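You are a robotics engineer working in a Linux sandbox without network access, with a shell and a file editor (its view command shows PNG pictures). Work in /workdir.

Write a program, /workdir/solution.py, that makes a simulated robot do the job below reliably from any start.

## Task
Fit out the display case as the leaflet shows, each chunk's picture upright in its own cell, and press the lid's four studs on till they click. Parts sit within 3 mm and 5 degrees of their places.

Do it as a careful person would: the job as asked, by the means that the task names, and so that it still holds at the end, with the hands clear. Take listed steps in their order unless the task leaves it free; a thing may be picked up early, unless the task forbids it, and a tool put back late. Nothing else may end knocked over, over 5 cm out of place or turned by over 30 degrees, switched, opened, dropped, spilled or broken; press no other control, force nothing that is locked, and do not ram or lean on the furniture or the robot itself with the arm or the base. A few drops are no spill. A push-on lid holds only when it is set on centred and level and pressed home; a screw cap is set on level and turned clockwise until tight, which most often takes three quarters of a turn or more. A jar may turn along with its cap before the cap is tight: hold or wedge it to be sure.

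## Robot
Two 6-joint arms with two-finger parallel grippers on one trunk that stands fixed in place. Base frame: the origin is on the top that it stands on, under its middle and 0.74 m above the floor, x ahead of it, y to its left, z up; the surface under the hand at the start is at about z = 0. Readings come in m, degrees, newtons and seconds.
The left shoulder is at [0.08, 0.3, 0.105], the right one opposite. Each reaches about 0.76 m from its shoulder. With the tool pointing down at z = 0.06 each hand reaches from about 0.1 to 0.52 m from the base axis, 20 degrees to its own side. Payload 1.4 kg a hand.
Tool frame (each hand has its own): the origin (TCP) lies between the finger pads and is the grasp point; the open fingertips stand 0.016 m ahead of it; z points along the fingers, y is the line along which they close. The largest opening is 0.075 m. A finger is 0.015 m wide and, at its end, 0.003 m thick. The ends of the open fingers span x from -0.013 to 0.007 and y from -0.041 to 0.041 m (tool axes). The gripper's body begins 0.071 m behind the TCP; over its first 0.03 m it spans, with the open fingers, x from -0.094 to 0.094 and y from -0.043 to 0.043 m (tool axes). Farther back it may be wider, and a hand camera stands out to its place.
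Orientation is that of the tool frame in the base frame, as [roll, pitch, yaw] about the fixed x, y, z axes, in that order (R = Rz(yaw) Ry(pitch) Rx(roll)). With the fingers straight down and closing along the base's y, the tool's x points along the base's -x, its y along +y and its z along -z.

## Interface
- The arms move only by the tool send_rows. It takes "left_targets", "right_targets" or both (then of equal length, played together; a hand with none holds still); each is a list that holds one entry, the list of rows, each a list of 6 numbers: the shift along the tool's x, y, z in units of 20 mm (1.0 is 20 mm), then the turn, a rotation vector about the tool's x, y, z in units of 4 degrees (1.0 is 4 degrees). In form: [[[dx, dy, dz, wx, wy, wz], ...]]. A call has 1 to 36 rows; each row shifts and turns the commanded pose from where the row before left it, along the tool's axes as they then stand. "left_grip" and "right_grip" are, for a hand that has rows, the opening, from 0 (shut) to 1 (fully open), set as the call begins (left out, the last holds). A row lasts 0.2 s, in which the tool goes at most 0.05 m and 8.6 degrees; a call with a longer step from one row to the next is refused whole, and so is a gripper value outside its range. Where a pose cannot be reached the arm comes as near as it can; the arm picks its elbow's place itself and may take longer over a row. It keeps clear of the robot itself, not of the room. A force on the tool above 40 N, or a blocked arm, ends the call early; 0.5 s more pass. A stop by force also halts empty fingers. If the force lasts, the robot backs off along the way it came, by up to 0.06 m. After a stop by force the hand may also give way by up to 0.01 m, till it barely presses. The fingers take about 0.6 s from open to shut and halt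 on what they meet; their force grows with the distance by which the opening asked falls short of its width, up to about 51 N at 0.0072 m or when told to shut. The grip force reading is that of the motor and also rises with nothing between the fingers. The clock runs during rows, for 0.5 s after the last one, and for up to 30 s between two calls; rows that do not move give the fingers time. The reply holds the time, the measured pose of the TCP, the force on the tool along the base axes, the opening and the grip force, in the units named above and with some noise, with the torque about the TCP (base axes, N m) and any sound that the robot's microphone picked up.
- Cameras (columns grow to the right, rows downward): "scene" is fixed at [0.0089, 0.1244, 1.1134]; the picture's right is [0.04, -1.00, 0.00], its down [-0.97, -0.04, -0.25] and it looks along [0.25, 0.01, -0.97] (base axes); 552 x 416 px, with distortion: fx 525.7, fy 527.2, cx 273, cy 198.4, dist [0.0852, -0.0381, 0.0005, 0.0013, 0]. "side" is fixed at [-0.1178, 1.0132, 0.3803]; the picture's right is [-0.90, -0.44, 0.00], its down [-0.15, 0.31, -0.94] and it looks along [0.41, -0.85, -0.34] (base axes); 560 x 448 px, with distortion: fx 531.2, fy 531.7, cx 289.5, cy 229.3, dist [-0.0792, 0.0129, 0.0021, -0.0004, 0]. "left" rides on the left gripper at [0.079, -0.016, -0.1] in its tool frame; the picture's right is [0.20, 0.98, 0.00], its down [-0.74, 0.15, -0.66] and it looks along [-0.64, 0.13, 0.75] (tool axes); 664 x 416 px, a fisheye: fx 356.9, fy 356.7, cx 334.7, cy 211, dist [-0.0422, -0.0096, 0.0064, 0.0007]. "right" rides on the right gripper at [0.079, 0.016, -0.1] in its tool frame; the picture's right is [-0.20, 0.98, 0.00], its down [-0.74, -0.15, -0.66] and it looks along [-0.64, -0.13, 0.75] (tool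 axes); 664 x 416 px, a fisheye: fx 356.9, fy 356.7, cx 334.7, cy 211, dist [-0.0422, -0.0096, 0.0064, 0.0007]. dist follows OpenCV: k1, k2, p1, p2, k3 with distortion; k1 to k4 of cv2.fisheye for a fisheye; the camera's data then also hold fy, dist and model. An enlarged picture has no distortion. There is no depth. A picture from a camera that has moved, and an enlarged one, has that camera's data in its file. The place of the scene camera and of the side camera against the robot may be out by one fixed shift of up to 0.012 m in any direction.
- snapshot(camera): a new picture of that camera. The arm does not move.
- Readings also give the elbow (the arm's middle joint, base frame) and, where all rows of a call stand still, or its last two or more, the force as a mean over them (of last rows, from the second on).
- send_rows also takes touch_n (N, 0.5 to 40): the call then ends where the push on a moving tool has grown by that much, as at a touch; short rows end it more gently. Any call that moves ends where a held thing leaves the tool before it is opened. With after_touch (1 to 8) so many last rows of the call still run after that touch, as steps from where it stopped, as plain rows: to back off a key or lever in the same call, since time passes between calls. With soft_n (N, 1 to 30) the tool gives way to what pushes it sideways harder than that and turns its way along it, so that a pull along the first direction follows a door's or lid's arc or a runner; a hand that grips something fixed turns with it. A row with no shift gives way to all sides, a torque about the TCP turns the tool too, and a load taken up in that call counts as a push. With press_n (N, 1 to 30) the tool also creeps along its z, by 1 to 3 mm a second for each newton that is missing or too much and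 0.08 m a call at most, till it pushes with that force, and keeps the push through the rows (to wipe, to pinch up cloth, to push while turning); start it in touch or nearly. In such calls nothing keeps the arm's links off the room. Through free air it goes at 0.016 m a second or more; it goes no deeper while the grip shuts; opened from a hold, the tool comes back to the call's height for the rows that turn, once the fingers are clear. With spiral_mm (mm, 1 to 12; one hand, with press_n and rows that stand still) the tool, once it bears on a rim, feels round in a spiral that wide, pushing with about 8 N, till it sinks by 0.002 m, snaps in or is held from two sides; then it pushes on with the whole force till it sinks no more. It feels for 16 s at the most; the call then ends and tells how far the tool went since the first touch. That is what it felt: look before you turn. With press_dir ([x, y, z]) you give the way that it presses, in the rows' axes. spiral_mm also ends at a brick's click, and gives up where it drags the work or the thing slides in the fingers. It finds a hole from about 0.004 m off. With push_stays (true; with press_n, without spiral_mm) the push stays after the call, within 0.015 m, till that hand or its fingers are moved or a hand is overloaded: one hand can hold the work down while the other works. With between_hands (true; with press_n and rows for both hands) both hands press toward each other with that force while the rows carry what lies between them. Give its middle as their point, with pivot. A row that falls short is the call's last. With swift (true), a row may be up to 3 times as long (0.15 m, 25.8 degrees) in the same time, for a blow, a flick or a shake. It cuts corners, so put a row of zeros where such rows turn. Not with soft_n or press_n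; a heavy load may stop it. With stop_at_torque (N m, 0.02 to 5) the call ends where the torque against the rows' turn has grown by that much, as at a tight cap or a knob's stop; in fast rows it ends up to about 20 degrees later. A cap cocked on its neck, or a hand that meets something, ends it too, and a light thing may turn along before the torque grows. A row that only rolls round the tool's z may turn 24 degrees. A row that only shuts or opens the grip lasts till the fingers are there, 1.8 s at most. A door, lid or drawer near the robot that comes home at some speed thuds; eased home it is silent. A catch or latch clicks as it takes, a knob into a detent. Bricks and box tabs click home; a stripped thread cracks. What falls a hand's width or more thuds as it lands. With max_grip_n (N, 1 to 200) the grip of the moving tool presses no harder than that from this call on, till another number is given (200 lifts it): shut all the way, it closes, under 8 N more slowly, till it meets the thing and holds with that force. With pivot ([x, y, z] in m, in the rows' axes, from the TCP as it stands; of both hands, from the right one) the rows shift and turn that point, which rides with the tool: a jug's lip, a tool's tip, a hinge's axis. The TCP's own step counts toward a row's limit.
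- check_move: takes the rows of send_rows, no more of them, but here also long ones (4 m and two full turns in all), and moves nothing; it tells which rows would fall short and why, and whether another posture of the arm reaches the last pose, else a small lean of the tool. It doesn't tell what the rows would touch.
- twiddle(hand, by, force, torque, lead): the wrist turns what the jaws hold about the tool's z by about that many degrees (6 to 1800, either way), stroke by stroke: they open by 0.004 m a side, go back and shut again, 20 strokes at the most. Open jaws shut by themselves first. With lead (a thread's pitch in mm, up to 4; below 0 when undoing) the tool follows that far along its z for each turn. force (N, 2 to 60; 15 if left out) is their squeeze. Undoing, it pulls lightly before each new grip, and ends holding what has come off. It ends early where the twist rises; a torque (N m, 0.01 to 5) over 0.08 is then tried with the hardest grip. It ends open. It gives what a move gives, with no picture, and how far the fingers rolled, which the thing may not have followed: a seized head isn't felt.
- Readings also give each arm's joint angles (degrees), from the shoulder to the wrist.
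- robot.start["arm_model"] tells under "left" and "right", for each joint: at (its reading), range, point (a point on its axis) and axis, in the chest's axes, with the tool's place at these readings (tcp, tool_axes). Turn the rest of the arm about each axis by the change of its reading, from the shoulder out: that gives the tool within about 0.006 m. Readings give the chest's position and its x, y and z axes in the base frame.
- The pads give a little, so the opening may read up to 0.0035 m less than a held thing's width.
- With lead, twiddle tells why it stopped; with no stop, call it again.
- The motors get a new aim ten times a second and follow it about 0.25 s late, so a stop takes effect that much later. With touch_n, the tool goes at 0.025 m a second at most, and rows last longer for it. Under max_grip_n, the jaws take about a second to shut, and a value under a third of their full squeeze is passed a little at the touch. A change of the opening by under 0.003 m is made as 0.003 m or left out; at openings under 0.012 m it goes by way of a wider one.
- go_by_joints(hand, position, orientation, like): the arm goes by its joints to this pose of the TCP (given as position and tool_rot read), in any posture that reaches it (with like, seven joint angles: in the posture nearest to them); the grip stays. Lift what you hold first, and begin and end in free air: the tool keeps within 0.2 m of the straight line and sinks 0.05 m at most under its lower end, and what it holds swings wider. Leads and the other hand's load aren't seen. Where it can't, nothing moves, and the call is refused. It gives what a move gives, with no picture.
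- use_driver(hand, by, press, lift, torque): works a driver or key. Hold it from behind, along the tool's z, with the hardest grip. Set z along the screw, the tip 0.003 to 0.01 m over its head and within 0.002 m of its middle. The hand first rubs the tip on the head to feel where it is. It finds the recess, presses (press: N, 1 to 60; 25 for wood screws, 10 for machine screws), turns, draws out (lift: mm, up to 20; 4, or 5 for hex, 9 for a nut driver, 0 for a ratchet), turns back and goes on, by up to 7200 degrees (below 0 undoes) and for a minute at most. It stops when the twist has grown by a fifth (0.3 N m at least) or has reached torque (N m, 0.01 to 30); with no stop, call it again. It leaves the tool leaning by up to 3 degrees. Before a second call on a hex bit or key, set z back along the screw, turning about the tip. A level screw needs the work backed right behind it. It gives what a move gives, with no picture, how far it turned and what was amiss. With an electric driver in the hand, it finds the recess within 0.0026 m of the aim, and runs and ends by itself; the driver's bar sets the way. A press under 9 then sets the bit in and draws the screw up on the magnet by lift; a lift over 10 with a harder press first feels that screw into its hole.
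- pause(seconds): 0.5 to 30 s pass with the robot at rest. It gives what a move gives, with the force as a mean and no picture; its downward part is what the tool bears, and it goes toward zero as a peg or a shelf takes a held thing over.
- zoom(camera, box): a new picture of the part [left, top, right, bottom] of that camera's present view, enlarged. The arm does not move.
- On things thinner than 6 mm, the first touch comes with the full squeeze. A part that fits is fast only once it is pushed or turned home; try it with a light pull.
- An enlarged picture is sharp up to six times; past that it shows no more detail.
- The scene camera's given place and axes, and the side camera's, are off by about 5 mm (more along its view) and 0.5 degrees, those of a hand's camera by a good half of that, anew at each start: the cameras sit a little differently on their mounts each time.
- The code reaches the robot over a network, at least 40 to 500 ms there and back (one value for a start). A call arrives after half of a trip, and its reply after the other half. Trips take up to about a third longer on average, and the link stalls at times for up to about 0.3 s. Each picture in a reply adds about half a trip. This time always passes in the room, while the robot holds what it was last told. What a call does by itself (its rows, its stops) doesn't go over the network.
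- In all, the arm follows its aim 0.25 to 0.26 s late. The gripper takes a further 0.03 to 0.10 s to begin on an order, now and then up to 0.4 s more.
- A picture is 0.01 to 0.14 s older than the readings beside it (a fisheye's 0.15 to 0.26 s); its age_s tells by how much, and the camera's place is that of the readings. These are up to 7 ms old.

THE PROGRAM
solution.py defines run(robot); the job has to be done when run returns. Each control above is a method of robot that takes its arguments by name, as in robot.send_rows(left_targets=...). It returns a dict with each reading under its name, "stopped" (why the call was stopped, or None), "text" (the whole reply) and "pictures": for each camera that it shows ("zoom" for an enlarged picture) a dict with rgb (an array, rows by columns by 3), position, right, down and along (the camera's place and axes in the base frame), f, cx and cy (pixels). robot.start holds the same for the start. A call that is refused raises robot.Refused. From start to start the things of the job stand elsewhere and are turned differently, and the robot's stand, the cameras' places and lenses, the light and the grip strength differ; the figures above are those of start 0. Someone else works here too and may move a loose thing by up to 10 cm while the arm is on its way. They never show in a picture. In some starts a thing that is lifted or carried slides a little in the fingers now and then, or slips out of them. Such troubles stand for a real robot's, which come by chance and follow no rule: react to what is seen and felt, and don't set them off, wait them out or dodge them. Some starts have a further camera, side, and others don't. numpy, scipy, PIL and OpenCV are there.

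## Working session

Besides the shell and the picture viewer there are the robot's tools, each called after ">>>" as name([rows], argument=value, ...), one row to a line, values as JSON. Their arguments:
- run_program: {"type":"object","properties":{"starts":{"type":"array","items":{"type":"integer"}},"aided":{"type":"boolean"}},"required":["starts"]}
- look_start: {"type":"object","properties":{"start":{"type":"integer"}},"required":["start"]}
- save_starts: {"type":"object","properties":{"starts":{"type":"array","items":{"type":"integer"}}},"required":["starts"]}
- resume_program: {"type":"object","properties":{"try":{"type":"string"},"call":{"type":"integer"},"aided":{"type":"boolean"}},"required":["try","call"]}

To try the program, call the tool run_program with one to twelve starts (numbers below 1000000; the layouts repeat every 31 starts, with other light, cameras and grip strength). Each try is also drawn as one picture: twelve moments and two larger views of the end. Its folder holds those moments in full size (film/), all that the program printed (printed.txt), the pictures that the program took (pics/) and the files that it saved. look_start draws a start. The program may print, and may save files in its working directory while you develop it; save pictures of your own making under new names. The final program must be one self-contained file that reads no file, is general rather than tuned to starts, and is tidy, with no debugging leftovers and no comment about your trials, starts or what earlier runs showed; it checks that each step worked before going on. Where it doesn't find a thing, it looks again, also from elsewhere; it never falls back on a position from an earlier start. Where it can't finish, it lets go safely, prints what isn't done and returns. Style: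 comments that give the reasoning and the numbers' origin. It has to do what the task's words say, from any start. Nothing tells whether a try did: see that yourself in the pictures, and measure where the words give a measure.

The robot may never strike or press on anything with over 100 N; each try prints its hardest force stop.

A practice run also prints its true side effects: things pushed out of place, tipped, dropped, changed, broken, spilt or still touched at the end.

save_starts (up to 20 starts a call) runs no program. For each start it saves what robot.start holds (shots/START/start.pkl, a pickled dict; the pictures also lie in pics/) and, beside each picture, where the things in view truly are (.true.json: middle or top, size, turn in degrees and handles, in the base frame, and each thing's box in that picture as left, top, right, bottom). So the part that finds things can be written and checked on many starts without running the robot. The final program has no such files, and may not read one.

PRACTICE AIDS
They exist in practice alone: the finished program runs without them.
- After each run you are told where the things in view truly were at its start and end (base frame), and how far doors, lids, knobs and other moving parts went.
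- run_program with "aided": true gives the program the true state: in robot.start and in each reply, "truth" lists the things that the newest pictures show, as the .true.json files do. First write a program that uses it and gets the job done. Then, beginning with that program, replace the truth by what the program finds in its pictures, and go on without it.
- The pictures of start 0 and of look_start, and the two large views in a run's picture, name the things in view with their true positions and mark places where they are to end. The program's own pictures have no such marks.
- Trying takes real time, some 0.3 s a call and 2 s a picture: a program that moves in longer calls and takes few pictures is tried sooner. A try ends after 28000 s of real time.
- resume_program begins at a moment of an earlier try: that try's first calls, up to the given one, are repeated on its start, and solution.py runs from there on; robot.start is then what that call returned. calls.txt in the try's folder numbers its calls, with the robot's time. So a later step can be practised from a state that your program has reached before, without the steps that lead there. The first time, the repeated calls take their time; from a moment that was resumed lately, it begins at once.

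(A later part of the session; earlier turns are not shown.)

```bash
cd /workdir; ls runs/070_start173/film; awk '{print $1,$2,$4}' runs/070_start173/calls.txt | sed -n 440,744p | awk '{printf "%s:%s:%s ", $1,$2,substr($3,1,4)}'; echo; ls runs/070_start173/pics | grep png | sed -n '230,500p' | tr '\n' ' '
```

```text
00_0s.png
01_43s.png
02_88s.png
03_154s.png
04_232s.png
05_322s.png
06_450s.png
07_625s.png
08_818s.png
09_1012s.png
10_1192s.png
11_1372s.png
440:808.9:send 441:808.9:snap 442:810.5:send 443:818.3:send 444:820.2:send 445:820.3:snap 446:822.2:send 447:824.2:send 448:824.2:snap 449:826.2:send 450:828.4:send 451:828.5:snap 452:832.8:send 453:832.9:snap 454:838.6:send 455:838.6:snap 456:840.8:send 457:840.9:snap 458:841.0:zoom 459:842.8:send 460:844.2:send 461:846.0:send 462:848.7:send 463:850.4:send 464:856.9:send 465:856.9:zoom 466:857.0:zoom 467:857.1:zoom 468:857.2:zoom 469:857.9:zoom 470:858.4:zoom 471:864.9:send 472:864.9:snap 473:865.0:zoom 474:868.1:send 475:868.1:snap 476:868.2:zoom 477:870.1:send 478:871.9:send 479:874.6:send 480:876.5:send 481:876.5:snap 482:876.7:zoom 483:878.3:send 484:878.4:snap 485:878.5:zoom 486:882.2:send 487:882.2:snap 488:882.4:zoom 489:885.8:send 490:885.9:snap 491:886.0:zoom 492:887.4:send 493:891.0:send 494:893.0:send 495:894.9:send 496:896.9:send 497:898.9:send 498:899.8:send 499:902.4:send 500:904.4:send 501:904.5:snap 502:906.8:send 503:906.9:snap 504:909.1:send 505:909.1:snap 506:909.3:zoom 507:911.1:send 508:912.9:send 509:915.6:send 510:919.1:send 511:919.2:snap 512:919.5:zoom 513:921.2:send 514:921.3:snap 515:921.6:zoom 516:925.3:send 517:925.3:snap 518:925.7:zoom 519:929.1:send 520:929.2:snap 521:929.5:zoom 522:932.9:send 523:933.0:snap 524:933.3:zoom 525:934.7:send 526:938.3:send 527:940.3:send 528:942.2:send 529:944.2:send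 530:946.2:send 531:947.2:send 532:949.8:send 533:951.8:send 534:951.9:snap 535:956.5:send 536:956.5:snap 537:958.7:send 538:958.8:snap 539:958.9:zoom 540:960.8:send 541:962.5:send 542:965.3:send 543:970.6:send 544:970.7:snap 545:970.8:zoom 546:972.5:send 547:972.6:snap 548:972.8:zoom 549:976.4:send 550:976.5:snap 551:976.6:zoom 552:980.1:send 553:980.1:snap 554:980.3:zoom 555:983.8:send 556:983.8:snap 557:984.0:zoom 558:985.5:send 559:989.0:send 560:991.0:send 561:993.0:send 562:994.9:send 563:995.9:send 564:998.5:send 565:1000.4:send 566:1000.5:snap 567:1006.3:send 568:1006.3:snap 569:1008.4:send 570:1008.4:snap 571:1008.5:zoom 572:1010.6:send 573:1012.0:send 574:1013.7:send 575:1015.5:send 576:1018.1:send 577:1020.0:send 578:1023.3:send 579:1023.3:zoom 580:1023.4:zoom 581:1023.5:zoom 582:1023.6:zoom 583:1024.3:zoom 584:1024.9:zoom 585:1032.2:send 586:1032.3:snap 587:1043.0:send 588:1043.0:snap 589:1050.3:send 590:1050.4:zoom 591:1050.5:zoom 592:1050.6:zoom 593:1050.7:zoom 594:1051.2:zoom 595:1051.8:zoom 596:1059.0:send 597:1059.1:snap 598:1064.3:send 599:1064.3:snap 600:1071.6:send 601:1071.7:zoom 602:1071.8:zoom 603:1071.9:zoom 604:1072.0:zoom 605:1072.5:zoom 606:1073.1:zoom 607:1080.3:send 608:1080.4:snap 609:1085.5:send 610:1085.6:snap 611:1093.0:send 612:1093.0:zoom 613:1093.1:zoom 614:1093.2:zoom 615:1093.3:zoom 616:1093.9:zoom 617:1094.5:zoom 618:1101.4:send 619:1101.5:snap 620:1106.6:send 621:1106.7:snap 622:1113.9:send 623:1114.0:zoom 624:1114.1:zoom 625:1114.2:zoom 626:1114.2:zoom 627:1114.8:zoom 628:1115.4:zoom 629:1122.6:send 630:1122.7:snap 631:1128.0:send 632:1128.0:snap 633:1135.4:send 634:1135.5:zoom 635:1135.6:zoom 636:1135.7:zoom 637:1135.8:zoom 638:1136.3:zoom 639:1136.9:zoom 640:1143.6:send 641:1143.7:snap 642:1154.5:send 643:1154.6:snap 644:1162.0:send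 645:1162.0:zoom 646:1162.2:zoom 647:1162.2:zoom 648:1162.3:zoom 649:1162.9:zoom 650:1163.5:zoom 651:1170.6:send 652:1170.6:snap 653:1176.0:send 654:1176.0:snap 655:1183.3:send 656:1183.4:zoom 657:1183.5:zoom 658:1183.6:zoom 659:1183.7:zoom 660:1183.8:zoom 661:1184.3:zoom 662:1184.9:zoom 663:1191.7:send 664:1191.8:snap 665:1202.7:send 666:1202.7:snap 667:1209.9:send 668:1210.0:zoom 669:1210.1:zoom 670:1210.2:zoom 671:1210.3:zoom 672:1210.9:zoom 673:1211.5:zoom 674:1218.5:send 675:1218.6:snap 676:1223.8:send 677:1223.9:snap 678:1231.1:send 679:1231.2:zoom 680:1231.3:zoom 681:1231.4:zoom 682:1231.5:zoom 683:1232.1:zoom 684:1232.6:zoom 685:1239.7:send 686:1239.7:snap 687:1244.6:send 688:1244.6:snap 689:1251.9:send 690:1252.0:zoom 691:1252.0:zoom 692:1252.1:zoom 693:1252.2:zoom 694:1252.8:zoom 695:1253.4:zoom 696:1260.1:send 697:1260.1:snap 698:1271.1:send 699:1271.1:snap 700:1278.1:send 701:1278.2:zoom 702:1278.3:zoom 703:1278.4:zoom 704:1278.5:zoom 705:1279.1:zoom 706:1279.7:zoom 707:1286.6:send 708:1286.7:snap 709:1291.8:send 710:1291.8:snap 711:1299.1:send 712:1299.2:zoom 713:1299.3:zoom 714:1299.4:zoom 715:1299.5:zoom 716:1300.0:zoom 717:1300.6:zoom 718:1307.8:send 719:1307.8:snap 720:1313.1:send 721:1313.2:snap 722:1320.3:send 723:1320.4:zoom 724:1320.5:zoom 725:1320.6:zoom 726:1320.7:zoom 727:1321.2:zoom 728:1321.8:zoom 729:1328.5:send 730:1328.6:snap 731:1339.6:send 732:1339.7:snap 733:1346.5:send 734:1346.5:zoom 735:1346.6:zoom 736:1346.7:zoom 737:1346.8:zoom 738:1347.4:zoom 739:1348.0:zoom 740:1354.7:send 741:1354.7:snap 742:1365.0:send 743:1365.0:snap 744:1372.2:send 
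616_left.png 618_left.png 620_left.png 621_zoom.png 630_zoom.png 631_zoom.png 632_zoom.png 633_zoom.png 634_zoom.png 635_zoom.png 637_left.png 639_left.png 641_zoom.png 642_zoom.png 643_zoom.png 644_zoom.png 645_zoom.png 646_zoom.png 648_left.png 650_left.png 653_zoom.png 654_zoom.png 655_zoom.png 656_zoom.png 657_zoom.png 658_zoom.png 660_left.png 662_left.png 664_zoom.png 665_zoom.png 666_zoom.png 667_zoom.png 668_zoom.png 669_zoom.png 671_left.png 673_left.png 675_zoom.png 676_zoom.png 677_zoom.png 678_zoom.png 679_zoom.png 680_zoom.png 682_left.png 684_left.png 687_zoom.png 688_zoom.png 689_zoom.png 690_zoom.png 691_zoom.png 692_zoom.png 694_left.png 696_left.png 698_zoom.png 699_zoom.png 700_zoom.png 701_zoom.png 702_zoom.png 703_zoom.png 705_left.png 707_left.png 709_zoom.png 710_zoom.png 711_zoom.png 712_zoom.png 713_zoom.png 714_zoom.png 715_zoom.png 718_left.png 720_left.png 722_zoom.png 723_zoom.png 724_zoom.png 725_zoom.png 726_zoom.png 727_zoom.png 729_left.png 731_left.png 733_zoom.png 734_zoom.png 735_zoom.png 736_zoom.png 737_zoom.png 738_zoom.png 740_left.png 742_left.png 744_zoom.png 745_zoom.png 746_zoom.png 747_zoom.png 748_zoom.png 749_zoom.png 752_left.png 754_left.png 756_zoom.png 757_zoom.png 758_zoom.png 759_zoom.png 760_zoom.png 761_zoom.png 763_left.png 765_left.png 767_zoom.png 768_zoom.png 769_zoom.png 770_zoom.png 771_zoom.png 772_zoom.png 774_left.png 776_left.png 778_zoom.png 779_zoom.png 780_zoom.png 781_zoom.png 782_zoom.png 783_zoom.png 786_left.png 788_left.png 790_zoom.png 791_zoom.png 792_zoom.png 793_zoom.png 794_zoom.png 795_zoom.png 797_left.png 799_left.png 
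```

```bash
cd /workdir; cat src/90_job.py
```

```text
# ---------------------------------------------------------------- the job

DETOUR = 2.5        # the cost of putting a part down and taking it anew; a hand tilted by 22 degrees costs 1
BEARS = 9           # newtons; an upward force on a hand beyond this is more than its joints' friction

# How a divider is threaded in: one end is dipped and rubbed till it finds its slot; pushed to that slot's back, it sets
# the other end right. Key rows: number, shift lengthwise, each end's height over the rim (mm), how widely each is rubbed.
THREADING = np.array([(0, 0, 6, 6, 0, 0), (4, 2.5, 2, 12, 0, 0), (9, 2.5, -2, 9, 0.3, 0), (15, 2.5, -3, 8, 1, 0),
                      (24, 2.5, -4, 7, 1, 0), (28, 2, -7, 6, 0.3, 0), (35, -3, -7, 6, 0.3, 0), (38, -3.5, -7, 2, 0, 0),
                      (43, -4, -7, -2, 0, 0.3), (49, -4, -7, -3, 0, 1), (58, -4, -7, -4, 0, 1), (64, -1, -8, -8, 0, 0)])


class Job(Room):
    def __init__(self, robot):
        super().__init__(robot)
        self.case = case = Case(self.belief, "case", None)
        self.leaflet, self.rack = Leaflet(self.belief, "leaflet", LEAFLET), Rack(self.belief, "rack", None)
        self.dividers = [LongDivider("long divider", case, pose(FLOOR * UP), self.rack, RACK_SEATS[0])]
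        self.dividers += [ShortDivider(f"short divider {k}", case, standing(x * CELL_PITCH, 0, np.pi / 2, FLOOR),
                                       self.rack, RACK_SEATS[k]) for k, x in enumerate((0, -1, 1), 1)]
        self.chunks = [ChunkPart(colour, case, standing((k % 4 - 1.5) * CELL_PITCH, (0.5 - k // 4) * ROW_PITCH, 0, FLOOR))
                       for k, colour in enumerate(CHUNKS)]
        self.lid = LidPart("lid", case, pose(RIM * UP))
        self.studs = [Stud(f"stud {k}", Pin(case, place), pose(LID_THICKNESS * UP)) for k, place in enumerate(PINS, 1)]
        self.parts = self.dividers + self.chunks + [self.lid] + self.studs      # in the leaflet's order
        self.regroup()
        self.things = [self.case, self.leaflet, self.rack] + self.parts
        self.front_known = False

    def regroup(self):
        """A divider that is not being dealt with counts as a part of the rack or case that it stands in."""
        for holder, shape in (self.rack, rack_shape), (self.case, case_shape):
            holder.shape = shape([(d.shape, d.local) for d in self.dividers if d.parent is holder and not d.known])

    # ---- finding things

    def survey(self):
        picture = self.overview()
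        self.search([thing for thing in self.things if thing not in self.dividers], picture)
        if self.case.known:
            self.read_nameplate(picture)

    def search(self, wanted, picture, area=TABLE):
        """Find these things in a picture and, as long as any is missing, through the hands' cameras."""
        unseen = from_above(picture, 0, 0.03, np.clip(area, *self.mat))[0].reshape(-1, 3)
        for _ in range(15):
            wanted = [thing for thing in wanted if not self.find(thing, picture, area)]
            if not wanted or not len(unseen):
                break
            picture, shown = self.look_from_elsewhere(unseen)
            if picture is None:
                break
            self.take_bearings(picture, wanted)     # lest known things be taken for missing ones
            unseen = unseen[~shown]
        return not wanted

    def take_bearings(self, picture, missing=()):
        """A hand's camera may be degrees off; the known things in its view set it right."""
        for thing in [self.case, self.rack] + self.chunks + self.studs:
            if thing.known and thing.parent is self.belief and thing not in missing:
                picture.T, points = self.cameras[picture.camera].T, carry(thing.T, thing.shape.spread_points(1, 0.03))
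                covered = self.hidden(picture.camera, points, self.solids([thing], self.arms))
                if (picture.inside(picture.pixel(points), 20) & ~covered).mean() > (0.3 if thing is self.case else 0.7):
                    self.measure(thing, picture, spread(0.2 * MM, 0))
        return picture

    def read_nameplate(self, picture):
        """Settle which long side is the front, if either shows well: the brass plate is yellower than the wood beside it."""
        picture.T, eye = self.cameras[picture.camera].T, (inverse(self.case.T) @ picture.T)[:3, 3]
        side = np.sign(eye[1])
        x = np.r_[np.arange(-38, 39, 2), np.arange(55, 94, 2), np.arange(-93, -54, 2)]
        points = carry(self.case.T, box(x, [72 * side], (14, 17, 20)))
        uv = picture.pixel(points)
        shows = picture.inside(uv) & ~self.hidden(picture.camera, points, self.solids([self.case], self.arms))
        plate = np.repeat(np.abs(x) < 45, 3)
        if unit(eye - [0, 0.072 * side, 0])[1] * side < 0.3 or min(shows[plate].mean(), shows[~plate].mean()) < 0.3:
            return
        blue = tint(picture.sample(uv))[:, 1]
        yellower = np.median(blue[shows & ~plate]) - np.median(blue[shows & plate])
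        trace("nameplate", picture.camera, side, yellower)
        self.front_known = yellower > 0.25 or abs(yellower) < 0.08
        if self.front_known and (yellower > 0.25) == (side > 0):
            self.case.local = self.case.local @ HALF_TURN
            self.belief.loosen(self.case, np.zeros((6, 6)), [-1, -1, 1, -1, -1, 1])

    def find_front(self):
        points = box(range(-75, 76, 15), (-72, 72), (17,))
        for _ in range(4):
            if self.front_known:
                return
            facing = np.outer(np.sign(points[:, 1]), self.case.T[:3, 1])
            picture, shown = self.look_from_elsewhere(carry(self.case.T, points), facing)
            if picture is None:
                break
            if self.track(self.case, picture):
                self.read_nameplate(picture)
                points = points[~shown]
            else:
                self.find_again(self.case)
        if not self.front_known:
            raise Setback("the nameplate was not seen")

    def track(self, thing, picture):
        """Measure a thing where it is expected, or else a good way around there."""
        slacks = (spread([size, size, 0], [0, 0, size / thing.shape.radius]) for size in (0.3 * MM, 8 * MM))
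        return self.measure(thing, picture, *(in_own_axes(thing.T, slack) for slack in slacks))

    def find_again(self, thing):
        """Look for a thing that is not where it was: nearby first, then all over the table."""
        near = thing.surroundings()
        corners = block(near[:, 0], near[:, 1], (0, 0.04))
        around = np.vstack([circle(share * (0.15 + thing.reach), 0) for share in (0.1, 0.25, 0.4, 0.6, 1)])
        for arm in self.arms:
            if not arm.load:
                self.park(arm, thing.T[:3, 3] + around)
        if not self.search([thing], self.close_up("scene", corners), near) and not self.search([thing], self.sharp_scene()):
            thing.handled = thing in self.parts         # something may have knocked it over
            raise Setback(f"the {thing.name} was not found")

    def sight(self, thing, picture):
        """Measure a thing on the table from the hand. If it has been moved, find it and have the step planned anew."""
        expected = thing.T
        if not self.track(thing, picture) and not self.find(thing, picture, thing.surroundings()):
            self.find_again(thing)
            raise Setback(f"the {thing.name} was not where it had been")
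        self.expect(thing, expected)

    def expect(self, thing, T):
        change = apart(T, thing.T)
        if length(change[:3]) > 0.025 or length(change[3:]) > 25 * DEG:
            raise Setback(f"the {thing.name} was not where it had been")

    # ---- choosing hand and grip

    def rate(self, part, arm, T, rise, gap):
        """For each of these tool poses, the cost of holding the part there and of getting there from above."""
        cost = arm.strain(T) + arm.strain(over(T, rise)) + arm.strain(shifted(T, rise * UP)) / 9
        able = np.flatnonzero(np.isfinite(cost))
        checks = [(T, 0.3 * MM, 3 * MM), (over(T, rise), 3 * MM, 0.02)]
        if isinstance(part.lie, Cornered):      # a little higher, the table no longer counts as the nearest thing
            checks.append((shifted(T, 0.01 * UP), 0, 0.011))
        for poses, least, plenty in checks if len(able) else ():
            room = self.clearance(arm, joints_for(arm.side, poses[able]), gap, without=[part], beside=[])
            cost[able] += np.where(room > least, 2 * np.maximum(1 - room / plenty, 0) ** 2, np.inf)
        return cost

    def rise_of(self, part):
        return part.depth if part.handled else 0.02 if part.shape.radius > 0.05 else 0.004

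    def seat_costs(self, part):
        """For each hand and each grip on the upright part, the cost of bringing it to its seat."""
        lie, costs = part.upright, []
        for arm in self.arms:
            seats = [part.seat] if part in self.studs else part.seats
            each = np.array([self.rate(part, arm, part.site.T @ seat @ lie.grips, part.depth, lie.width[1] + MM)
                             for seat in seats])
            if part in self.studs:      # round, so any grip at the same tilt serves for all
                each = np.tile(each.reshape(len(part.seats), -1), len(part.seats))
            costs.append(each.min(0) + part.fitting_costs)
        return np.array(costs)

    def onward_costs(self, part):
        """For each hand and each grip on a part as it lies, the cost of going on from there."""
        if isinstance(part.lie, Cornered):
            return np.zeros((2, len(part.lie.grips)))
        if isinstance(part.lie, Tipped):
            return np.array([[0 if part.lie.can_roll(grip) else np.inf for grip in part.lie.grips]] * 2)
        seating = self.seat_costs(part)
        if part.lie is part.upright:
            return seating
        passing = [(taking_over(grip, part.upright.grips) + part.upright.costs).min() for grip in part.lie.grips]
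        return passing + np.minimum(seating.min(1, keepdims=True)[::-1], DETOUR)        # the other hand then fits it

    def plan(self, part, aside):
        """The hand, grip and opening to take a part with and, if it is to go aside or cannot well go on from there,
        the pose on the table to bring it to first: from there it is taken anew, by either hand. None if no grip fits."""
        best, least = None, np.inf
        for lie, opening, cost in part.ways_to_take():
            if cost < least:
                taking = lie.costs + [self.rate(part, arm, part.T @ lie.grips, self.rise_of(part), opening) for arm in self.arms]
                if cost + taking.min() < least:
                    best, least = (lie, opening, taking), cost + taking.min()
        if not best:
            return None
        lie, opening, taking = best
        part.lie = lie
        onward = self.onward_costs(part)
        direct = taking + (np.inf if aside else onward)
        relay = direct.min() > taking.min() + DETOUR and self.relay(
            part, (lie.T @ lie.grips, taking), (lie.T @ lie.grips, onward + lie.costs), direct.min() - DETOUR)
        if not relay and np.isinf(direct.min()):
            raise Setback(f"no hand can bring the {part.name} any further")
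        k, g, spot = relay or (*np.unravel_index(direct.argmin(), direct.shape), None)
        trace("plan", part.name, "at", part.T[:3, 3], "taking %.2f direct %.2f" % (taking[k, g], direct.min()), self.arms[k].side, "tilt %.0f" % (180 - lean_of(part.T @ lie.grips[g]) / DEG), None if spot is None else spot[:2, 3])
        return self.arms[k], lie.grips[g], opening, spot @ lie.T if relay else None

    def relay(self, part, leaving, retaking, bound=np.inf):
        """The cheapest hand, grip and spot on the mat to leave a part at for taking it anew, if any is under the bound.
        Each of the two is given as tool poses over the spot, and their costs so far for each hand."""
        if np.isinf(leaving[1].min() + retaking[1].min()):
            return None
        spots, crowding = self.free_spots(part)
        rough, best = crowding.copy(), None
        for grips, costs in leaving, retaking:
            useful = costs < costs.min() + 1.0
            rough += np.hstack([arm.strain(spots[:, None] @ grips[some]) + cost[some]
                                for arm, some, cost in zip(self.arms, useful, costs)]).min(1)
        for count, s in enumerate(np.argsort(rough)[:150]):
            if rough[s] >= bound or (count > 8 and bound < rough[s] + 0.5):
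                break
            first, second = (costs + [self.rate(part, arm, spots[s] @ grips, 0.02, part.lie.opening) for arm in self.arms]
                             for grips, costs in (leaving, retaking))
            if first.min() + second.min() + crowding[s] < bound:
                bound, best = first.min() + second.min() + crowding[s], (*np.unravel_index(first.argmin(), first.shape), spots[s])
        return best

    def free_spots(self, part):
        """Poses on the mat where a part could be put down, and a cost for being near other things or far off."""
        turns = range(0, 360, 30) if part not in self.studs else range(0, 360, 45)
        spots = np.array([standing(x, y, yaw * DEG) for x in np.arange(0.15, 0.5, 0.035)
                          for y in np.arange(-0.49, 0.6, 0.035) for yaw in turns])
        way = np.linalg.norm(spots[:, None, :2, 3] - [part.T[:2, 3], self.case.T[:2, 3]], axis=2)
        foot = np.unique((carry(part.lie.T, part.shape.spread_points(1, 0.035)) * [1, 1, 0]).round(6), axis=0) + 2 * MM * UP
        points = foot @ spots[:, :3, :3].transpose(0, 2, 1) + spots[:, None, :3, 3]
        room = np.minimum(points[..., :2] - self.mat[0], self.mat[1] - points[..., :2]).min((1, 2))
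        for shape, T in self.solids([part]):
            distance = np.linalg.norm(spots[:, :3, 3] - carry(T, shape.middle), axis=1)
            near = (room > 0.02) & (distance < shape.radius + part.shape.radius + 0.05)
            room[near] = np.minimum(room[near], shape.clearance(T, points[near]).min(1))
        free = room > 0.02
        return spots[free], (np.maximum(1 - room / 0.05, 0) + 0.5 * way.sum(1))[free]

    # ---- taking, handing over and putting down

    def take(self, arm, part, grip, opening):
        lie, rise = part.lie, self.rise_of(part)
        self.travel(arm, joints_for(arm.side, over(part.T @ grip, rise)), opening)
        self.sight_part(arm, part)
        # A second look with the fingertips just above the part leaves only a short way to go blind.
        T = part.T @ grip
        clear = carry(lie.T, part.shape.corners)[:, 2].max() + 8 * MM - ((lie.T @ grip)[2, 3] - 0.016)
        near = shifted(T, min(rise, clear) * UP + max(clear - rise, 0) * T[:3, 2] / T[2, 2])
        arm.move(near)
        self.sight_part(arm, part)
        if part in self.studs:
            self.track(part, self.close_up(arm.side, carry(part.T, STUD.corners)))
        T = part.T @ grip
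        arm.move(shifted(T, min(rise, clear) * UP), T, step=0.008)
< truncated lines 249-556 >
...VIDER_HEIGHT)))
        raise Setback(f"the {divider.name} did not go down into its slots")

    def level(self, arm, rest):
        """Press a divider that may have tipped in the fingers down just beside its seat, where it comes to lie level."""
        part = arm.load
        sunk = max(-self.height_over(part, rest), 0) + 5 * MM
        for _ in range(2):      # if it has tipped, one end is in twice as deep as its middle
            self.lift_out(arm, sunk)
        arm.move(self.tool_at(part, rest, sunk), step=0.008)
        self.press(arm, 6, [arm.command] * 12)
        part.loosen([MM, 0, 2 * MM], [0, 6 * DEG, 0])
        trace("level", as_six(inverse(rest) @ inverse(self.case.T) @ part.T) / U_)
        part.assume(part.site, rest, [0.1, 0.1, 0.3 * MM], [1.0, 0.1 * DEG, 1.0])
        arm.move(shifted(arm.T, 6 * MM * UP))

    def set_in(self, arm, seat):
        """Lower a chunk into its cell. If it drifts as it touches down, aim off by that and try again."""
        part, drift = arm.load, np.zeros(3)
        arm.move(self.tool_at(part, seat, part.depth))
        self.see_both(arm)
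        arm.move(self.tool_at(part, seat, part.depth), self.tool_at(part, seat, 6 * MM))
        for tolerance in np.array([0.75, 0.8, 0.9, 1.1, 3]) * MM:
            self.line_up(arm, shifted(seat, -drift), 2.5 * MM, 0.6 * MM)
            self.press(arm, 2)
            if abs(self.height_over(part, seat)) > 6 * MM:
                break
            part.loosen([0, 0, MM], 0)          # the floor tells its height better than the size of its picture does
            part.assume(self.case, seat, [0.1, 0.1, 0.2 * MM], 1.0)
            self.see_both(arm)
            off = self.off_seat(part, seat) * [1, 1, 0]
            trace("down", as_six(inverse(seat) @ inverse(part.site.T) @ part.T) / U_)
            if np.abs(off).max() < tolerance:
                return
            drift += 0.6 * off.mean(0)
        raise Setback(f"the {part.name} did not come down on its place")

    def lay_on(self, arm, seat):
        """Rub the lid about on the pins till its holes find them, whereupon the hand carries its weight again.
        It is then only lowered to the rim: rubbed or pressed there, it would jolt the case under the loose chunks."""
        for size in np.array([1.5, 2, 2.5, 3.5]) * MM:
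            self.line_up(arm, seat, PIN_TOP - RIM + 6 * MM, 1.2 * MM)
            arm.move(self.tool_at(self.lid, seat, PIN_TOP - RIM + 2 * MM), free=False)
            arm.send(self.wiggle(arm, size, 36, sink=8 * MM))
            trace("shallow", as_six(inverse(seat) @ inverse(self.case.T) @ self.lid.T) / U_)
            if arm.bearing < 0.3:
                drop = (1.5 * MM - self.height_over(self.lid, seat)) * UP
                arm.send(arm.commands_near([shifted(arm.T, min(k / 5, 1) * drop) for k in range(1, 8)]))
            trace("pressed", as_six(inverse(seat) @ inverse(self.case.T) @ self.lid.T) / U_)
            if self.height_over(self.lid, seat) > 3.3 * MM:     # with one end stuck on top of its pins, it would be 6 mm
                self.press(arm, 1, self.wiggle(arm, 1.5 * MM, 18))
            self.see_both(arm)
            trace("after wiggle", as_six(inverse(seat) @ inverse(self.case.T) @ self.lid.T) / U_)
            if self.height_over(self.lid, seat) < 3.3 * MM:
                return
            self.lift_out(arm, 0.02)    # higher up, the sheet's edges stand out against the mat again
            self.see_both(arm)
        raise Setback("the lid did not go down over its pins")

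    def has_clicked(self, part):
        """The studs go on in their order, so the clicks heard so far tell which are home."""
        return part in self.studs[:max(sum(arm.clicks for arm in self.arms), 0)]

    def push_till_click(self, arm, stud, forces):
        start, pin = arm.T, stud.site.T[:3, 3]
        for force in forces:
            skidded = length(apart(start, arm.T)[:3]) > 9 * MM
            if not (skidded or self.has_clicked(stud)):
                arm.lean_on(pin, force)
                trace("leant", force, apart(start, arm.T) / U_, arm.felt[3:])
        if arm.bearing > 28:        # easing off begins with a last little push
            arm.lean_on(pin, 22)
        arm.ease_off()
        trace("eased", apart(start, arm.T) / U_, arm.felt[3:])

    def slip_on(self, arm, seat, radius):
        """Set a stud down at its pin, and then round about, till it slips over it and so stands 5 mm lower than on top.
        It is lifted in between, since rubbing it about would drag the case from under the loose chunks."""
        stud, top, drift = arm.load, PIN_JUT, np.zeros(3)
        arm.move(self.tool_at(stud, seat, 0.028))
        self.see_both(arm)
        eye = (inverse(stud.site.T) @ arm.camera.T)[:3, 3]
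        for k, aside in enumerate([0, 0, *circle(radius, 0, round(4.5 * radius / MM))]):
            # If the pin's top is met higher than it seemed to be, it lies nearer along the camera's line of sight.
            aim = aside + (top - PIN_JUT) * eye / eye[2]
            self.line_up(arm, shifted(seat, aim - drift), PIN_JUT + 4.5 * MM, 0.5 * MM)
            arm.move(self.tool_at(stud, shifted(seat, aim - drift), PIN_JUT + 1.5 * MM), free=False)
            self.press(arm, 3, [arm.command] * 12)
            off = self.off_seat(stud, seat).mean(0)
            trace("touch", off / MM, "aim", aim / MM, k)
            if off[2] < top - 3 * MM or self.has_clicked(stud):
                return True
            top = max(top, off[2]) if k else off[2]
            drift += (off - aim) * [1, 1, 0] / (k + 1)      # the wrist's friction makes the hand come down askew
        return False

    def click_on(self, arm, seat):
        if not any(self.slip_on(arm, seat, radius * MM) for radius in (1.3, 2.4)):
            raise Setback(f"the {arm.load.name} did not go over its pin")
        self.push_till_click(arm, arm.load, (11, 17, 22, 26, 28))       # any harder, it slides in the fingers

    def press_home(self, stud):
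        """Press a stud that needs more than a grip can give with the shut fingertips, as upright as may be."""
        tools = stud.site.T @ stud.seat @ stud.lie.grips
        costs = 2.5 * stud.lie.costs + stud.fitting_costs + [self.rate(stud, arm, tools, stud.depth, 0) for arm in self.arms]
        k, g = np.unravel_index(costs.argmin(), costs.shape)
        if np.isinf(costs[k, g]):
            stud.fitted = False
            raise Setback(f"no hand can press the {stud.name}")
        arm, R = self.arms[k], tools[g, :3, :3]
        # Their lowest edge goes on the stud's middle. Leaning by over 17 degrees it would skid off, so then
        # their end faces go on the stud's rim.
        low = np.clip(-60 * R[2, 0], -4.5, 4.5)
        tip = np.array([0.5 + low, 0, 15.5] if abs(R[2, 0]) < 0.3 else [0.75 - low, 0, 17.5]) * MM

        def tool(height):
            return pose(carry(stud.site.T @ stud.seat, (0.016 + height) * UP) - R @ tip, R)

        self.travel(arm, joints_for(arm.side, tool(0.03)), 0)
        self.sight_part(arm, stud)
        if length(apart(stud.site.T, stud.T)[:2]) > 8 * MM or stud.lie is not stud.upright:
            stud.fitted = False
            raise Setback(f"the {stud.name} is not on its pin")
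        for _ in range(2):
            arm.settle(tool(9 * MM))
            self.sight(self.case, self.picture(arm.side))
        self.press(arm, 4)
        trace("thumb", apart(tool(0), arm.T) / U_)
        if length(apart(tool(2 * MM), arm.T)[:3]) < 7 * MM:
            self.push_till_click(arm, stud, (12, 20, 26, 31, 35))       # the robot stops at 40 N
        arm.move(shifted(arm.T, 0.03 * UP))
        if not self.has_clicked(stud):
            arm.shunned.append(joints_for(arm.side, tools[g]))
            raise Setback(f"the {stud.name} did not click")

    def lid_is_down(self, picture, seat):
        """From above its height shows poorly, so see whether it fits better down on the rim or up on the pins."""
        fits = []
        for height, slack in (0, 1.5 * MM), (PIN_TOP - RIM, 8 * MM):
            cov = spread([slack, slack, MM], [0.5 * DEG, 0.5 * DEG, slack / 0.2])
            self.lid.reset(self.case, shifted(seat, height * UP), cov)
            fits.append(self.fit(self.lid, picture, cov))
        down, up = fits
        return down.share > 0.55 and down.count > up.count

    def check_seated(self, arm, part, seat):
        picture = self.picture(arm.side)
        self.sight(self.case, picture)
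        if part is self.lid:
            sits = self.lid_is_down(picture, seat)
        else:       # the hand has felt a divider or stud go home, so a poor view of them is no cause for doubt
            seen = self.track(part, picture) or part not in self.chunks
            sits = self.has_clicked(part) or (seen and (np.abs(self.off_seat(part, seat)) < part.tolerance).all())
        trace("left", self, part, seat)
        if not sits:
            raise Setback(f"the {part.name} does not sit in its place")

    def place(self, part):
        if part in self.dividers and part.parent is self.rack:
            part.known = True
            self.regroup()
        arm = self.fetch(part)
        if part is self.lid:                # its edges show well only against the bare mat
            self.see_load(arm, self.picture(arm.side))
        seat = self.bring(arm)
        if part in self.dividers:
            self.slot_in(arm, seat)
        elif part in self.chunks:
            self.set_in(arm, seat)
        elif part is self.lid:
            self.lay_on(arm, seat)
        else:
            self.click_on(arm, seat)
        self.let_go(arm)
        self.check_seated(arm, part, seat)
        part.fitted = True
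        if part not in self.chunks:         # its seat holds it more exactly than it can be seen
            part.reset(part.site, seat, spread([0.3 * MM, 0.3 * MM, 2 * MM if part in self.studs else 0], 0.2 * DEG))
        if part in self.dividers:
            part.known = False
            self.regroup()

    def inspect_chunks(self, limit=2.7 * MM):
        """Look the chunks over; one that has strayed from its place no longer counts as fitted.
        The limits are the task's 3 mm and 5 degrees less my error of measuring."""
        unseen = list(self.chunks)
        for _ in range(3):
            picture, shown = self.look_from_elsewhere(np.array([carry(chunk.T, CHUNK_HEIGHT * UP) for chunk in unseen]))
            if picture is None:
                return
            self.sight(self.case, picture)
            for chunk in list(itertools.compress(unseen, shown)):
                chunk.loosen([2 * MM, 2 * MM, 0], [0, 0, 2 * DEG])
                if self.track(chunk, picture):
                    unseen.remove(chunk)
                    off = apart(chunk.seat, chunk.local)
                    trace("inspected", chunk.name, off / U_)
                    chunk.fitted = length(off[:2]) < limit and abs(off[5]) < 4.5 * DEG
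                elif not self.lid.fitted:       # through the lid, glare may hide it
                    chunk.fitted = False
            if not unseen:
                return

    def lift_lid(self):
        for _ in range(8):
            if self.lid.parent in self.arms:
                self.set_aside(self.lid.parent)
            if not self.lid.known:
                self.find_again(self.lid)
            if self.lid.T[2, 3] < 5 * MM:
                return
            self.take_up(self.lid, aside=True)
        raise Setback("the lid could not be put aside")

    def close_case(self):
        """The chunks stand loose, and a jolt as the lid goes on may shift them. So they are looked over before and after,
        with some of their tolerance kept in hand for the jolts that are yet to come."""
        for attempt in range(4):
            if attempt:
                self.persist(self.lift_lid)
            self.persist(self.inspect_chunks, 1.8 * MM)
            for part in self.chunks + [self.lid]:
                self.persist(self.install, part)
            self.persist(self.inspect_chunks, (2.1 + 0.2 * attempt) * MM)
            if all(chunk.fitted for chunk in self.chunks):
                return

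    def install(self, part):
        part.fitted &= part.parent is part.site         # unless it has been found elsewhere since
        if not part.fitted and not self.has_clicked(part):
            self.place(part)
        if part in self.studs and not self.has_clicked(part):
            self.press_home(part)

    # ---- getting over setbacks

    def back_off(self):
        """Raise the hands, and note if one has lost what it held."""
        for arm in self.arms:
            if arm.has_lost_load():
                arm.load.rest_at(standing(*arm.load.T[:2, 3]), 0.1, 1.0, arm.load.upright)
                arm.load.known, arm.load = False, None
            if arm.T[2, 3] < CARRY_HEIGHT - 0.02:
                with contextlib.suppress(Setback):
                    self.raise_hand(arm, 0.03)

    def persist(self, step, *args):
        """Try a step again after each setback; after every second one, with the part gripped anew."""
        for attempt in range(16):
            try:
                if attempt:
                    self.back_off()
                for arm in self.arms:
                    if arm.load and attempt % 2 == 0:
                        self.set_aside(arm)
                return step(*args)
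            except (Setback, self.robot.Refused) as setback:
                reason = str(setback)
                trace("setback", reason, self)
        raise Setback(reason)

    def work(self):
        self.calibrate_scene_camera(self.lenses["scene"])
        for arm in self.arms:
            self.calibrate_camera(arm)
        self.persist(self.survey)
        self.persist(self.find_front)
        for part in self.dividers + self.chunks:
            self.persist(self.install, part)
        self.close_case()
        for stud in self.studs:
            self.persist(self.install, stud)
        self.persist(self.inspect_chunks)

    def finish(self):
        """Let go of anything still held, fold the arms away, and tell what is left to do."""
        for arm in self.arms:
            with contextlib.suppress(Setback):
                self.persist(self.park, arm)
            if arm.load:        # no spot was found for it, so it is lowered gently onto whatever is below
                for _ in range(4):
                    self.press(arm, 2, [arm.command] * 30)
                arm.grip(arm.load.lie.opening)
                arm.load = None
                self.back_off()
        return [part.name for part in self.parts if not (self.has_clicked(part) if part in self.studs else part.fitted)]


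def run(robot):
    job = Job(robot)
    try:
        job.work()
    except Setback as setback:
        print(f"Giving up: {setback}.")
        job.back_off()
    undone = job.finish()
    print("Not fitted: " + ", ".join(undone) if undone else "The display case is fitted out and its studs have clicked.")
```

```bash
cd /workdir; sed -n 249,470p src/90_job.py
```

```text
        held = self.close_on(arm, part, lie, grip)
        self.raise_hand(arm, rise)
        if not held:
            part.known = False
            raise Setback(f"the fingers missed the {part.name}")

    def raise_hand(self, arm, rise):
        in_case = arm.load and (np.abs((inverse(self.case.T) @ arm.load.T)[:2, 3]) < [2 * CELL_PITCH, ROW_PITCH]).all()
        if in_case:
            self.lift_out(arm, rise)
        arm.withdraw(0 if in_case else rise)

    def lift_out(self, arm, rise):
        """Lift a part straight up. If it binds in the case, that comes along with its 5 N and is set down again."""
        part = arm.load
        arm.move(shifted(arm.T, rise * UP), step=0.008)
        if arm.bearing < -part.weight - 2.7:
            self.press(arm, 9, [arm.command] * 24)
            self.case.loosen([5 * MM, 5 * MM, 0], [0, 0, 2 * DEG])
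            self.let_go(arm)
            raise Setback(f"the {part.name} is stuck in the case")

    def close_on(self, arm, part, lie, grip):
        """Shut the fingers on a part. If they do not meet it, they open again."""
        T, opening = part.T @ grip, arm.gap
        if arm.bearing < BEARS and length(apart(arm.T, T)[:3]) > 1.2 * MM:
            arm.move(T)
        for _ in range(4):
            if arm.bearing > BEARS:     # the fingertips have come down on the mat
                arm.move(shifted(arm.T, 1.5 * MM * UP))
        trace("at grasp", apart(arm.T, T) / U_)
        arm.grip(0)
        part.handled = True
        if not lie.width[0] - 2 * MM < arm.gap < lie.width[1] + 2 * MM:
            arm.grip(opening)
            arm.loosen(0.5 * DEG)       # what misled me may have led me to correct the arm wrongly, too
            self.belief.loosen(part, in_own_axes(part.T, spread([5 * MM, 5 * MM, 0], [0, 0, 0.1])))
            return False
        part.ride_on(arm)
        arm.load, part.lie, part.shape, part.fitted = part, lie, lie.shape, False
        part.settle_in(inverse(grip))
        return True

    def sight_part(self, arm, part):
        picture = self.picture(arm.side)
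        if part.parent is not self.belief:
            self.sight(self.rack if part.parent is self.rack else self.case, picture)
        self.sight(part, picture)
        if part.in_doubt:       # from afar, the ways in which a part may lie look much alike
            T = part.T
            if part in self.studs:
                picture = self.close_up(arm.side, carry(T, STUD.spread_points(1.8)))
            self.choose(part, [(picture, *guess) for guess in [(T, part.lie, DEG), *part.lies_at(T @ inverse(part.lie.T))]])
            part.in_doubt = part in self.dividers and part.lie is part.flat     # its notch may not have been in view
            self.expect(part, T)

    def see_load(self, arm, picture):
        """Measure how the part lies in the hand, where it may have slid. Where the fingers hide it, their gap must do."""
        part = arm.load
        if arm.has_lost_load():
            raise Setback(f"the {part.name} has slipped from the hand")
        own = adjoint(inverse(part.local))
        slides = (spread(np.array([size, 0.1, size]) * MM, np.array([0.1, 1.2 * size, 0.1]) * DEG) for size in (0.5, 4))
        self.measure(part, picture, *(own @ slide @ own.T for slide in slides))
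        trace("in hand", part.name, as_six(part.local) / U_)

    def put_down(self, arm, rest):
        part = arm.load
        self.travel(arm, joints_for(arm.side, over(rest @ inverse(part.local), 0.02)))
        self.see_load(arm, self.picture(arm.side))
        T = rest @ inverse(part.local)
        arm.move(shifted(T, 0.02 * UP), shifted(T, 3 * MM * UP), step=0.008, free=False)
        self.press(arm, 2)
        on_edge = part in self.dividers and part.lie is part.upright
        if on_edge:         # barely open, the fingers keep it from toppling till it has stopped rocking
            arm.grip(arm.gap + 5 * MM)
        arm.grip(part.lie.opening)
        arm.load, off = None, apart(rest, part.T) * [1, 1, 0, 0, 0, 1]
        part.rest_at(advanced(rest, off), 2 * MM, 2 * MM / part.shape.radius)
        part.known = part.lie is part.upright
        arm.withdraw(0.02)
        if on_edge:
            part.known = self.fit(part, self.picture(arm.side), spread(MM, DEG)).share > 0.65

    def set_aside(self, arm):
        """Put down what a hand holds where it can best go on to its seat; a tipped part is rolled over, if it can be."""
        part, grip = arm.load, inverse(arm.load.local)
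        only_this = np.array([[0 if one is arm else np.inf] for one in self.arms])
        retaking = part.upright.grips, np.minimum(self.seat_costs(part), 50) + part.upright.costs
        rests = [part.lie.rolled(grip)] * 3 if isinstance(part.lie, Tipped) else []
        for rest in rests + [part.lie.T] * 3:
            jutting = max(MM - carry(rest @ grip, finger_corners(part.lie.opening, 1)[0])[:, 2].min(), 0)
            relay = self.relay(part, (shifted(rest @ grip, (jutting + MM) * UP)[None], only_this), retaking)
            if relay and self.may_go(arm, relay[2] @ rest @ grip):
                return self.put_down(arm, relay[2] @ rest)
        raise Setback(f"there is no spot to put the {part.name} on")

    def drag_clear(self, part):
        """Draw a part that lies too close to something for any grip into the open, under the shut fingertips."""
        lie, height = part.lie, carry(part.lie.T, part.shape.corners)[:, 2].max() * UP
        costs = 3 * lie.costs + [self.rate(part, arm, shifted(part.T, height) @ lie.grips, 0.03, 0) for arm in self.arms]
        k, g = np.unravel_index(costs.argmin(), costs.shape)
        if np.isinf(costs[k, g]):       # half hidden and from afar, it may have seemed to lie where it does not
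            picture, _ = self.look_from_elsewhere(carry(part.T, part.shape.corners))
            part.known = picture is not None and self.find(part, picture, part.surroundings())
            raise Setback(f"no hand can reach the {part.name}")
        arm, in_doubt = self.arms[k], part.in_doubt
        self.travel(arm, joints_for(arm.side, over(shifted(part.T, height) @ lie.grips[g], 0.03)), lie.opening)
        self.sight_part(arm, part)
        if in_doubt:            # seen from close by, it may turn out to have room after all
            return
        ways = np.vstack([circle(far * MM, 0, 16) for far in (5, 10, 15, 22, 30)])
        points = carry(part.T, part.shape.spread_points(1)) + ways[:, None] + 0.014 * UP
        room = np.min([np.minimum(shape.clearance(T, points), 0.02) for shape, T in self.solids([part])], 0)
        way = ways[np.argmin(((0.02 - room) ** 2).mean(1))]
        T = shifted(part.T, height) @ lie.grips[g]
        arm.move(shifted(T, 0.03 * UP), shifted(T, 4 * MM * UP), step=0.008, gap=0)
        self.press(arm, 2)
        self.press(arm, 2, arm.commands_near([shifted(arm.T, share * way) for share in np.linspace(0.1, 1.1, 12)]))
        trace("dragged", way / MM, apart(T, arm.T) / U_)
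        part.rest_at(shifted(part.T, way), 0.01, 0.2)
        part.known = False
        arm.withdraw(0.03)

    def meeting(self, giver):
        """A pose in the air to hold a part out in, and the grip with which the other hand is to take it there."""
        part, taker = giver.load, self.other(giver)
        load, back = (part, part.local), pose(-0.08 * UP)
        bounds = [0.18, -0.15, 0.13, -np.pi, -0.9, -1.5], [0.48, 0.15, 0.3, np.pi, 0.9, 1.5]     # where both hands reach
        draws = np.random.default_rng(0).uniform(*bounds, (20000, 6))
        poses = np.tile(np.eye(4), (len(draws), 1, 1))
        poses[:, :3, 3], poses[:, :3, :3] = draws[:, :3], about(2, draws[:, 3]) @ about(1, draws[:, 4]) @ about(0, draws[:, 5])

        def cost(arm, T):       # a camera that looks down sees the part against the mat
            return arm.strain(T) + arm.strain(T @ back) + 2 * (T @ arm.camera.local)[..., 2, 2]

        giving = cost(giver, poses @ inverse(part.local)) + 3 * draws[:, 2]
        poses, giving, grips = poses[np.argsort(giving)[:2000]], np.sort(giving)[:2000], part.upright.grips
        seating = np.minimum(self.seat_costs(part)[self.arms.index(taker)], 2 * DETOUR) + part.upright.costs
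        costs = giving[:, None] + cost(taker, poses[:, None] @ grips) + seating + taking_over(inverse(part.local), grips)
        for index in np.argsort(costs, None)[:min(600, np.isfinite(costs).sum())]:
            T, grip = poses[index // len(grips)], grips[index % len(grips)]
            gives, takes = joints_for(giver.side, T @ inverse(part.local)), joints_for(taker.side, T @ grip @ [np.eye(4), back])
            near, far = self.clearance(taker, takes, part.upright.opening, without=[part], beside=giver.solids(gives))
            if near > 0.007 and far > 0.02 and self.clearance(giver, gives[None], giver.gap, load, beside=[])[0] > 0.025:
                trace("meeting", costs.ravel()[index], as_six(T) / U_, gives / DEG, takes[0] / DEG)
                return gives, takes[1], grip
        raise Setback(f"the hands cannot meet to pass the {part.name}")

    def hand_over(self, giver):
        """Pass a divider that is held by its edges to the other hand, which takes it by its faces."""
        part, taker = giver.load, self.other(giver)
        gives, waits, grip = self.meeting(giver)
        self.travel(giver, gives)
        self.see_load(giver, self.take_bearings(self.picture(giver.side)))
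        self.travel(taker, waits, 0.03)
        try:
            for back in 0.06, 0.035, 0:
                picture = self.take_bearings(self.picture(taker.side))
                if not self.measure(part, picture, spread(0.5 * MM, 0.5 * DEG), spread(3 * MM, 3 * DEG)):
                    giver.shunned.append(gives)
                    raise Setback(f"the {taker.side} hand did not see the {part.name}")
                taker.move(part.T @ grip @ pose(-max(back, 0.03) * UP), part.T @ grip @ pose(-back * UP), step=0.008)
            if not self.close_on(taker, part, part.upright, grip):
                raise Setback(f"the fingers missed the {part.name}")
            giver.load = None
            giver.grip(part.flat.opening)
            part.loosen([4 * MM, 0, 2 * MM], 0)     # seen edge on, its distance was hard to tell
        finally:
            free = taker if giver.load else giver
            free.move(free.T @ pose(-0.07 * UP))
        return taker

    def take_up(self, part, aside=False):
        """Take a part or, if the plan says so, bring it to a better spot."""
        plan = self.plan(part, aside)
        if not plan:
            return self.drag_clear(part)
        arm, grip, opening, rest = plan
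        T = np.array([at @ grip for at in (part.T, rest) if at is not None])
        if self.may_go(arm, *T, *over(T, self.rise_of(part))):
            self.take(arm, part, grip, opening)
            if rest is not None:
                self.put_down(arm, rest)

    def fetch(self, part):
        """Get a part into a hand that can bring it to its seat."""
        for _ in range(24):
            arm = self.hand_of(part)
            if arm in self.arms and part.lie is part.upright:
                return arm
            if arm in self.arms and part in self.dividers:
                return self.hand_over(arm)
            if arm in self.arms:
                self.set_aside(arm)
            if not part.known:
                self.find_again(part)
            self.take_up(part)
        raise Setback(f"no grip on the {part.name} served")

    # ---- fitting

    def tool_at(self, part, seat, height=0.0):
        return part.site.T @ shifted(seat, height * UP) @ inverse(part.local)

    def off_seat(self, part, seat):
        """How far each corner of a part is from its place (n x 3, in the case's axes)."""
        return carry(inverse(part.site.T) @ part.T, part.shape.corners) - carry(seat, part.shape.corners)

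    def see_both(self, arm):
        """Measure the case and the held part. A stud has but a millimetre to spare, so it and its pin are enlarged."""
        part, picture = arm.load, self.picture(arm.side)
        self.sight(self.case, picture)
        if part in self.studs:
            picture = self.close_up(arm.side, np.vstack([carry(T, STUD.corners) for T in (part.T, part.site.T)]))
            if self.height_over(part, part.seat) > 0.02:        # any lower, the stud hides the pin's top
                part.site.forget()
                self.measure(part.site, picture, spread([MM, MM, 0], 0))
        self.see_load(arm, picture)

    def line_up(self, arm, seat, height, tolerance):
        """Hold the part that high over its seat, looking and correcting until it is within the tolerance."""
```

```bash
cd /workdir; mkdir -p v; python - <<'E'
from PIL import Image
import glob
d='runs/070_start173/pics/'
names=['618_left','620_left','621_zoom','637_left','639_left','650_left']
ims=[Image.open(d+n+'.png').convert('RGB') for n in names]
print([i.size for i in ims])
W=Image.new('RGB',(664*2,416*3))
for k,i in enumerate(ims):
    i.thumbnail((664,416)); W.paste(i,((k%2)*664,(k//2)*416))
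W.save('v/a.png')
E
```

```text
[(664, 416), (664, 416), (664, 664), (664, 416), (664, 416), (664, 416)]
```

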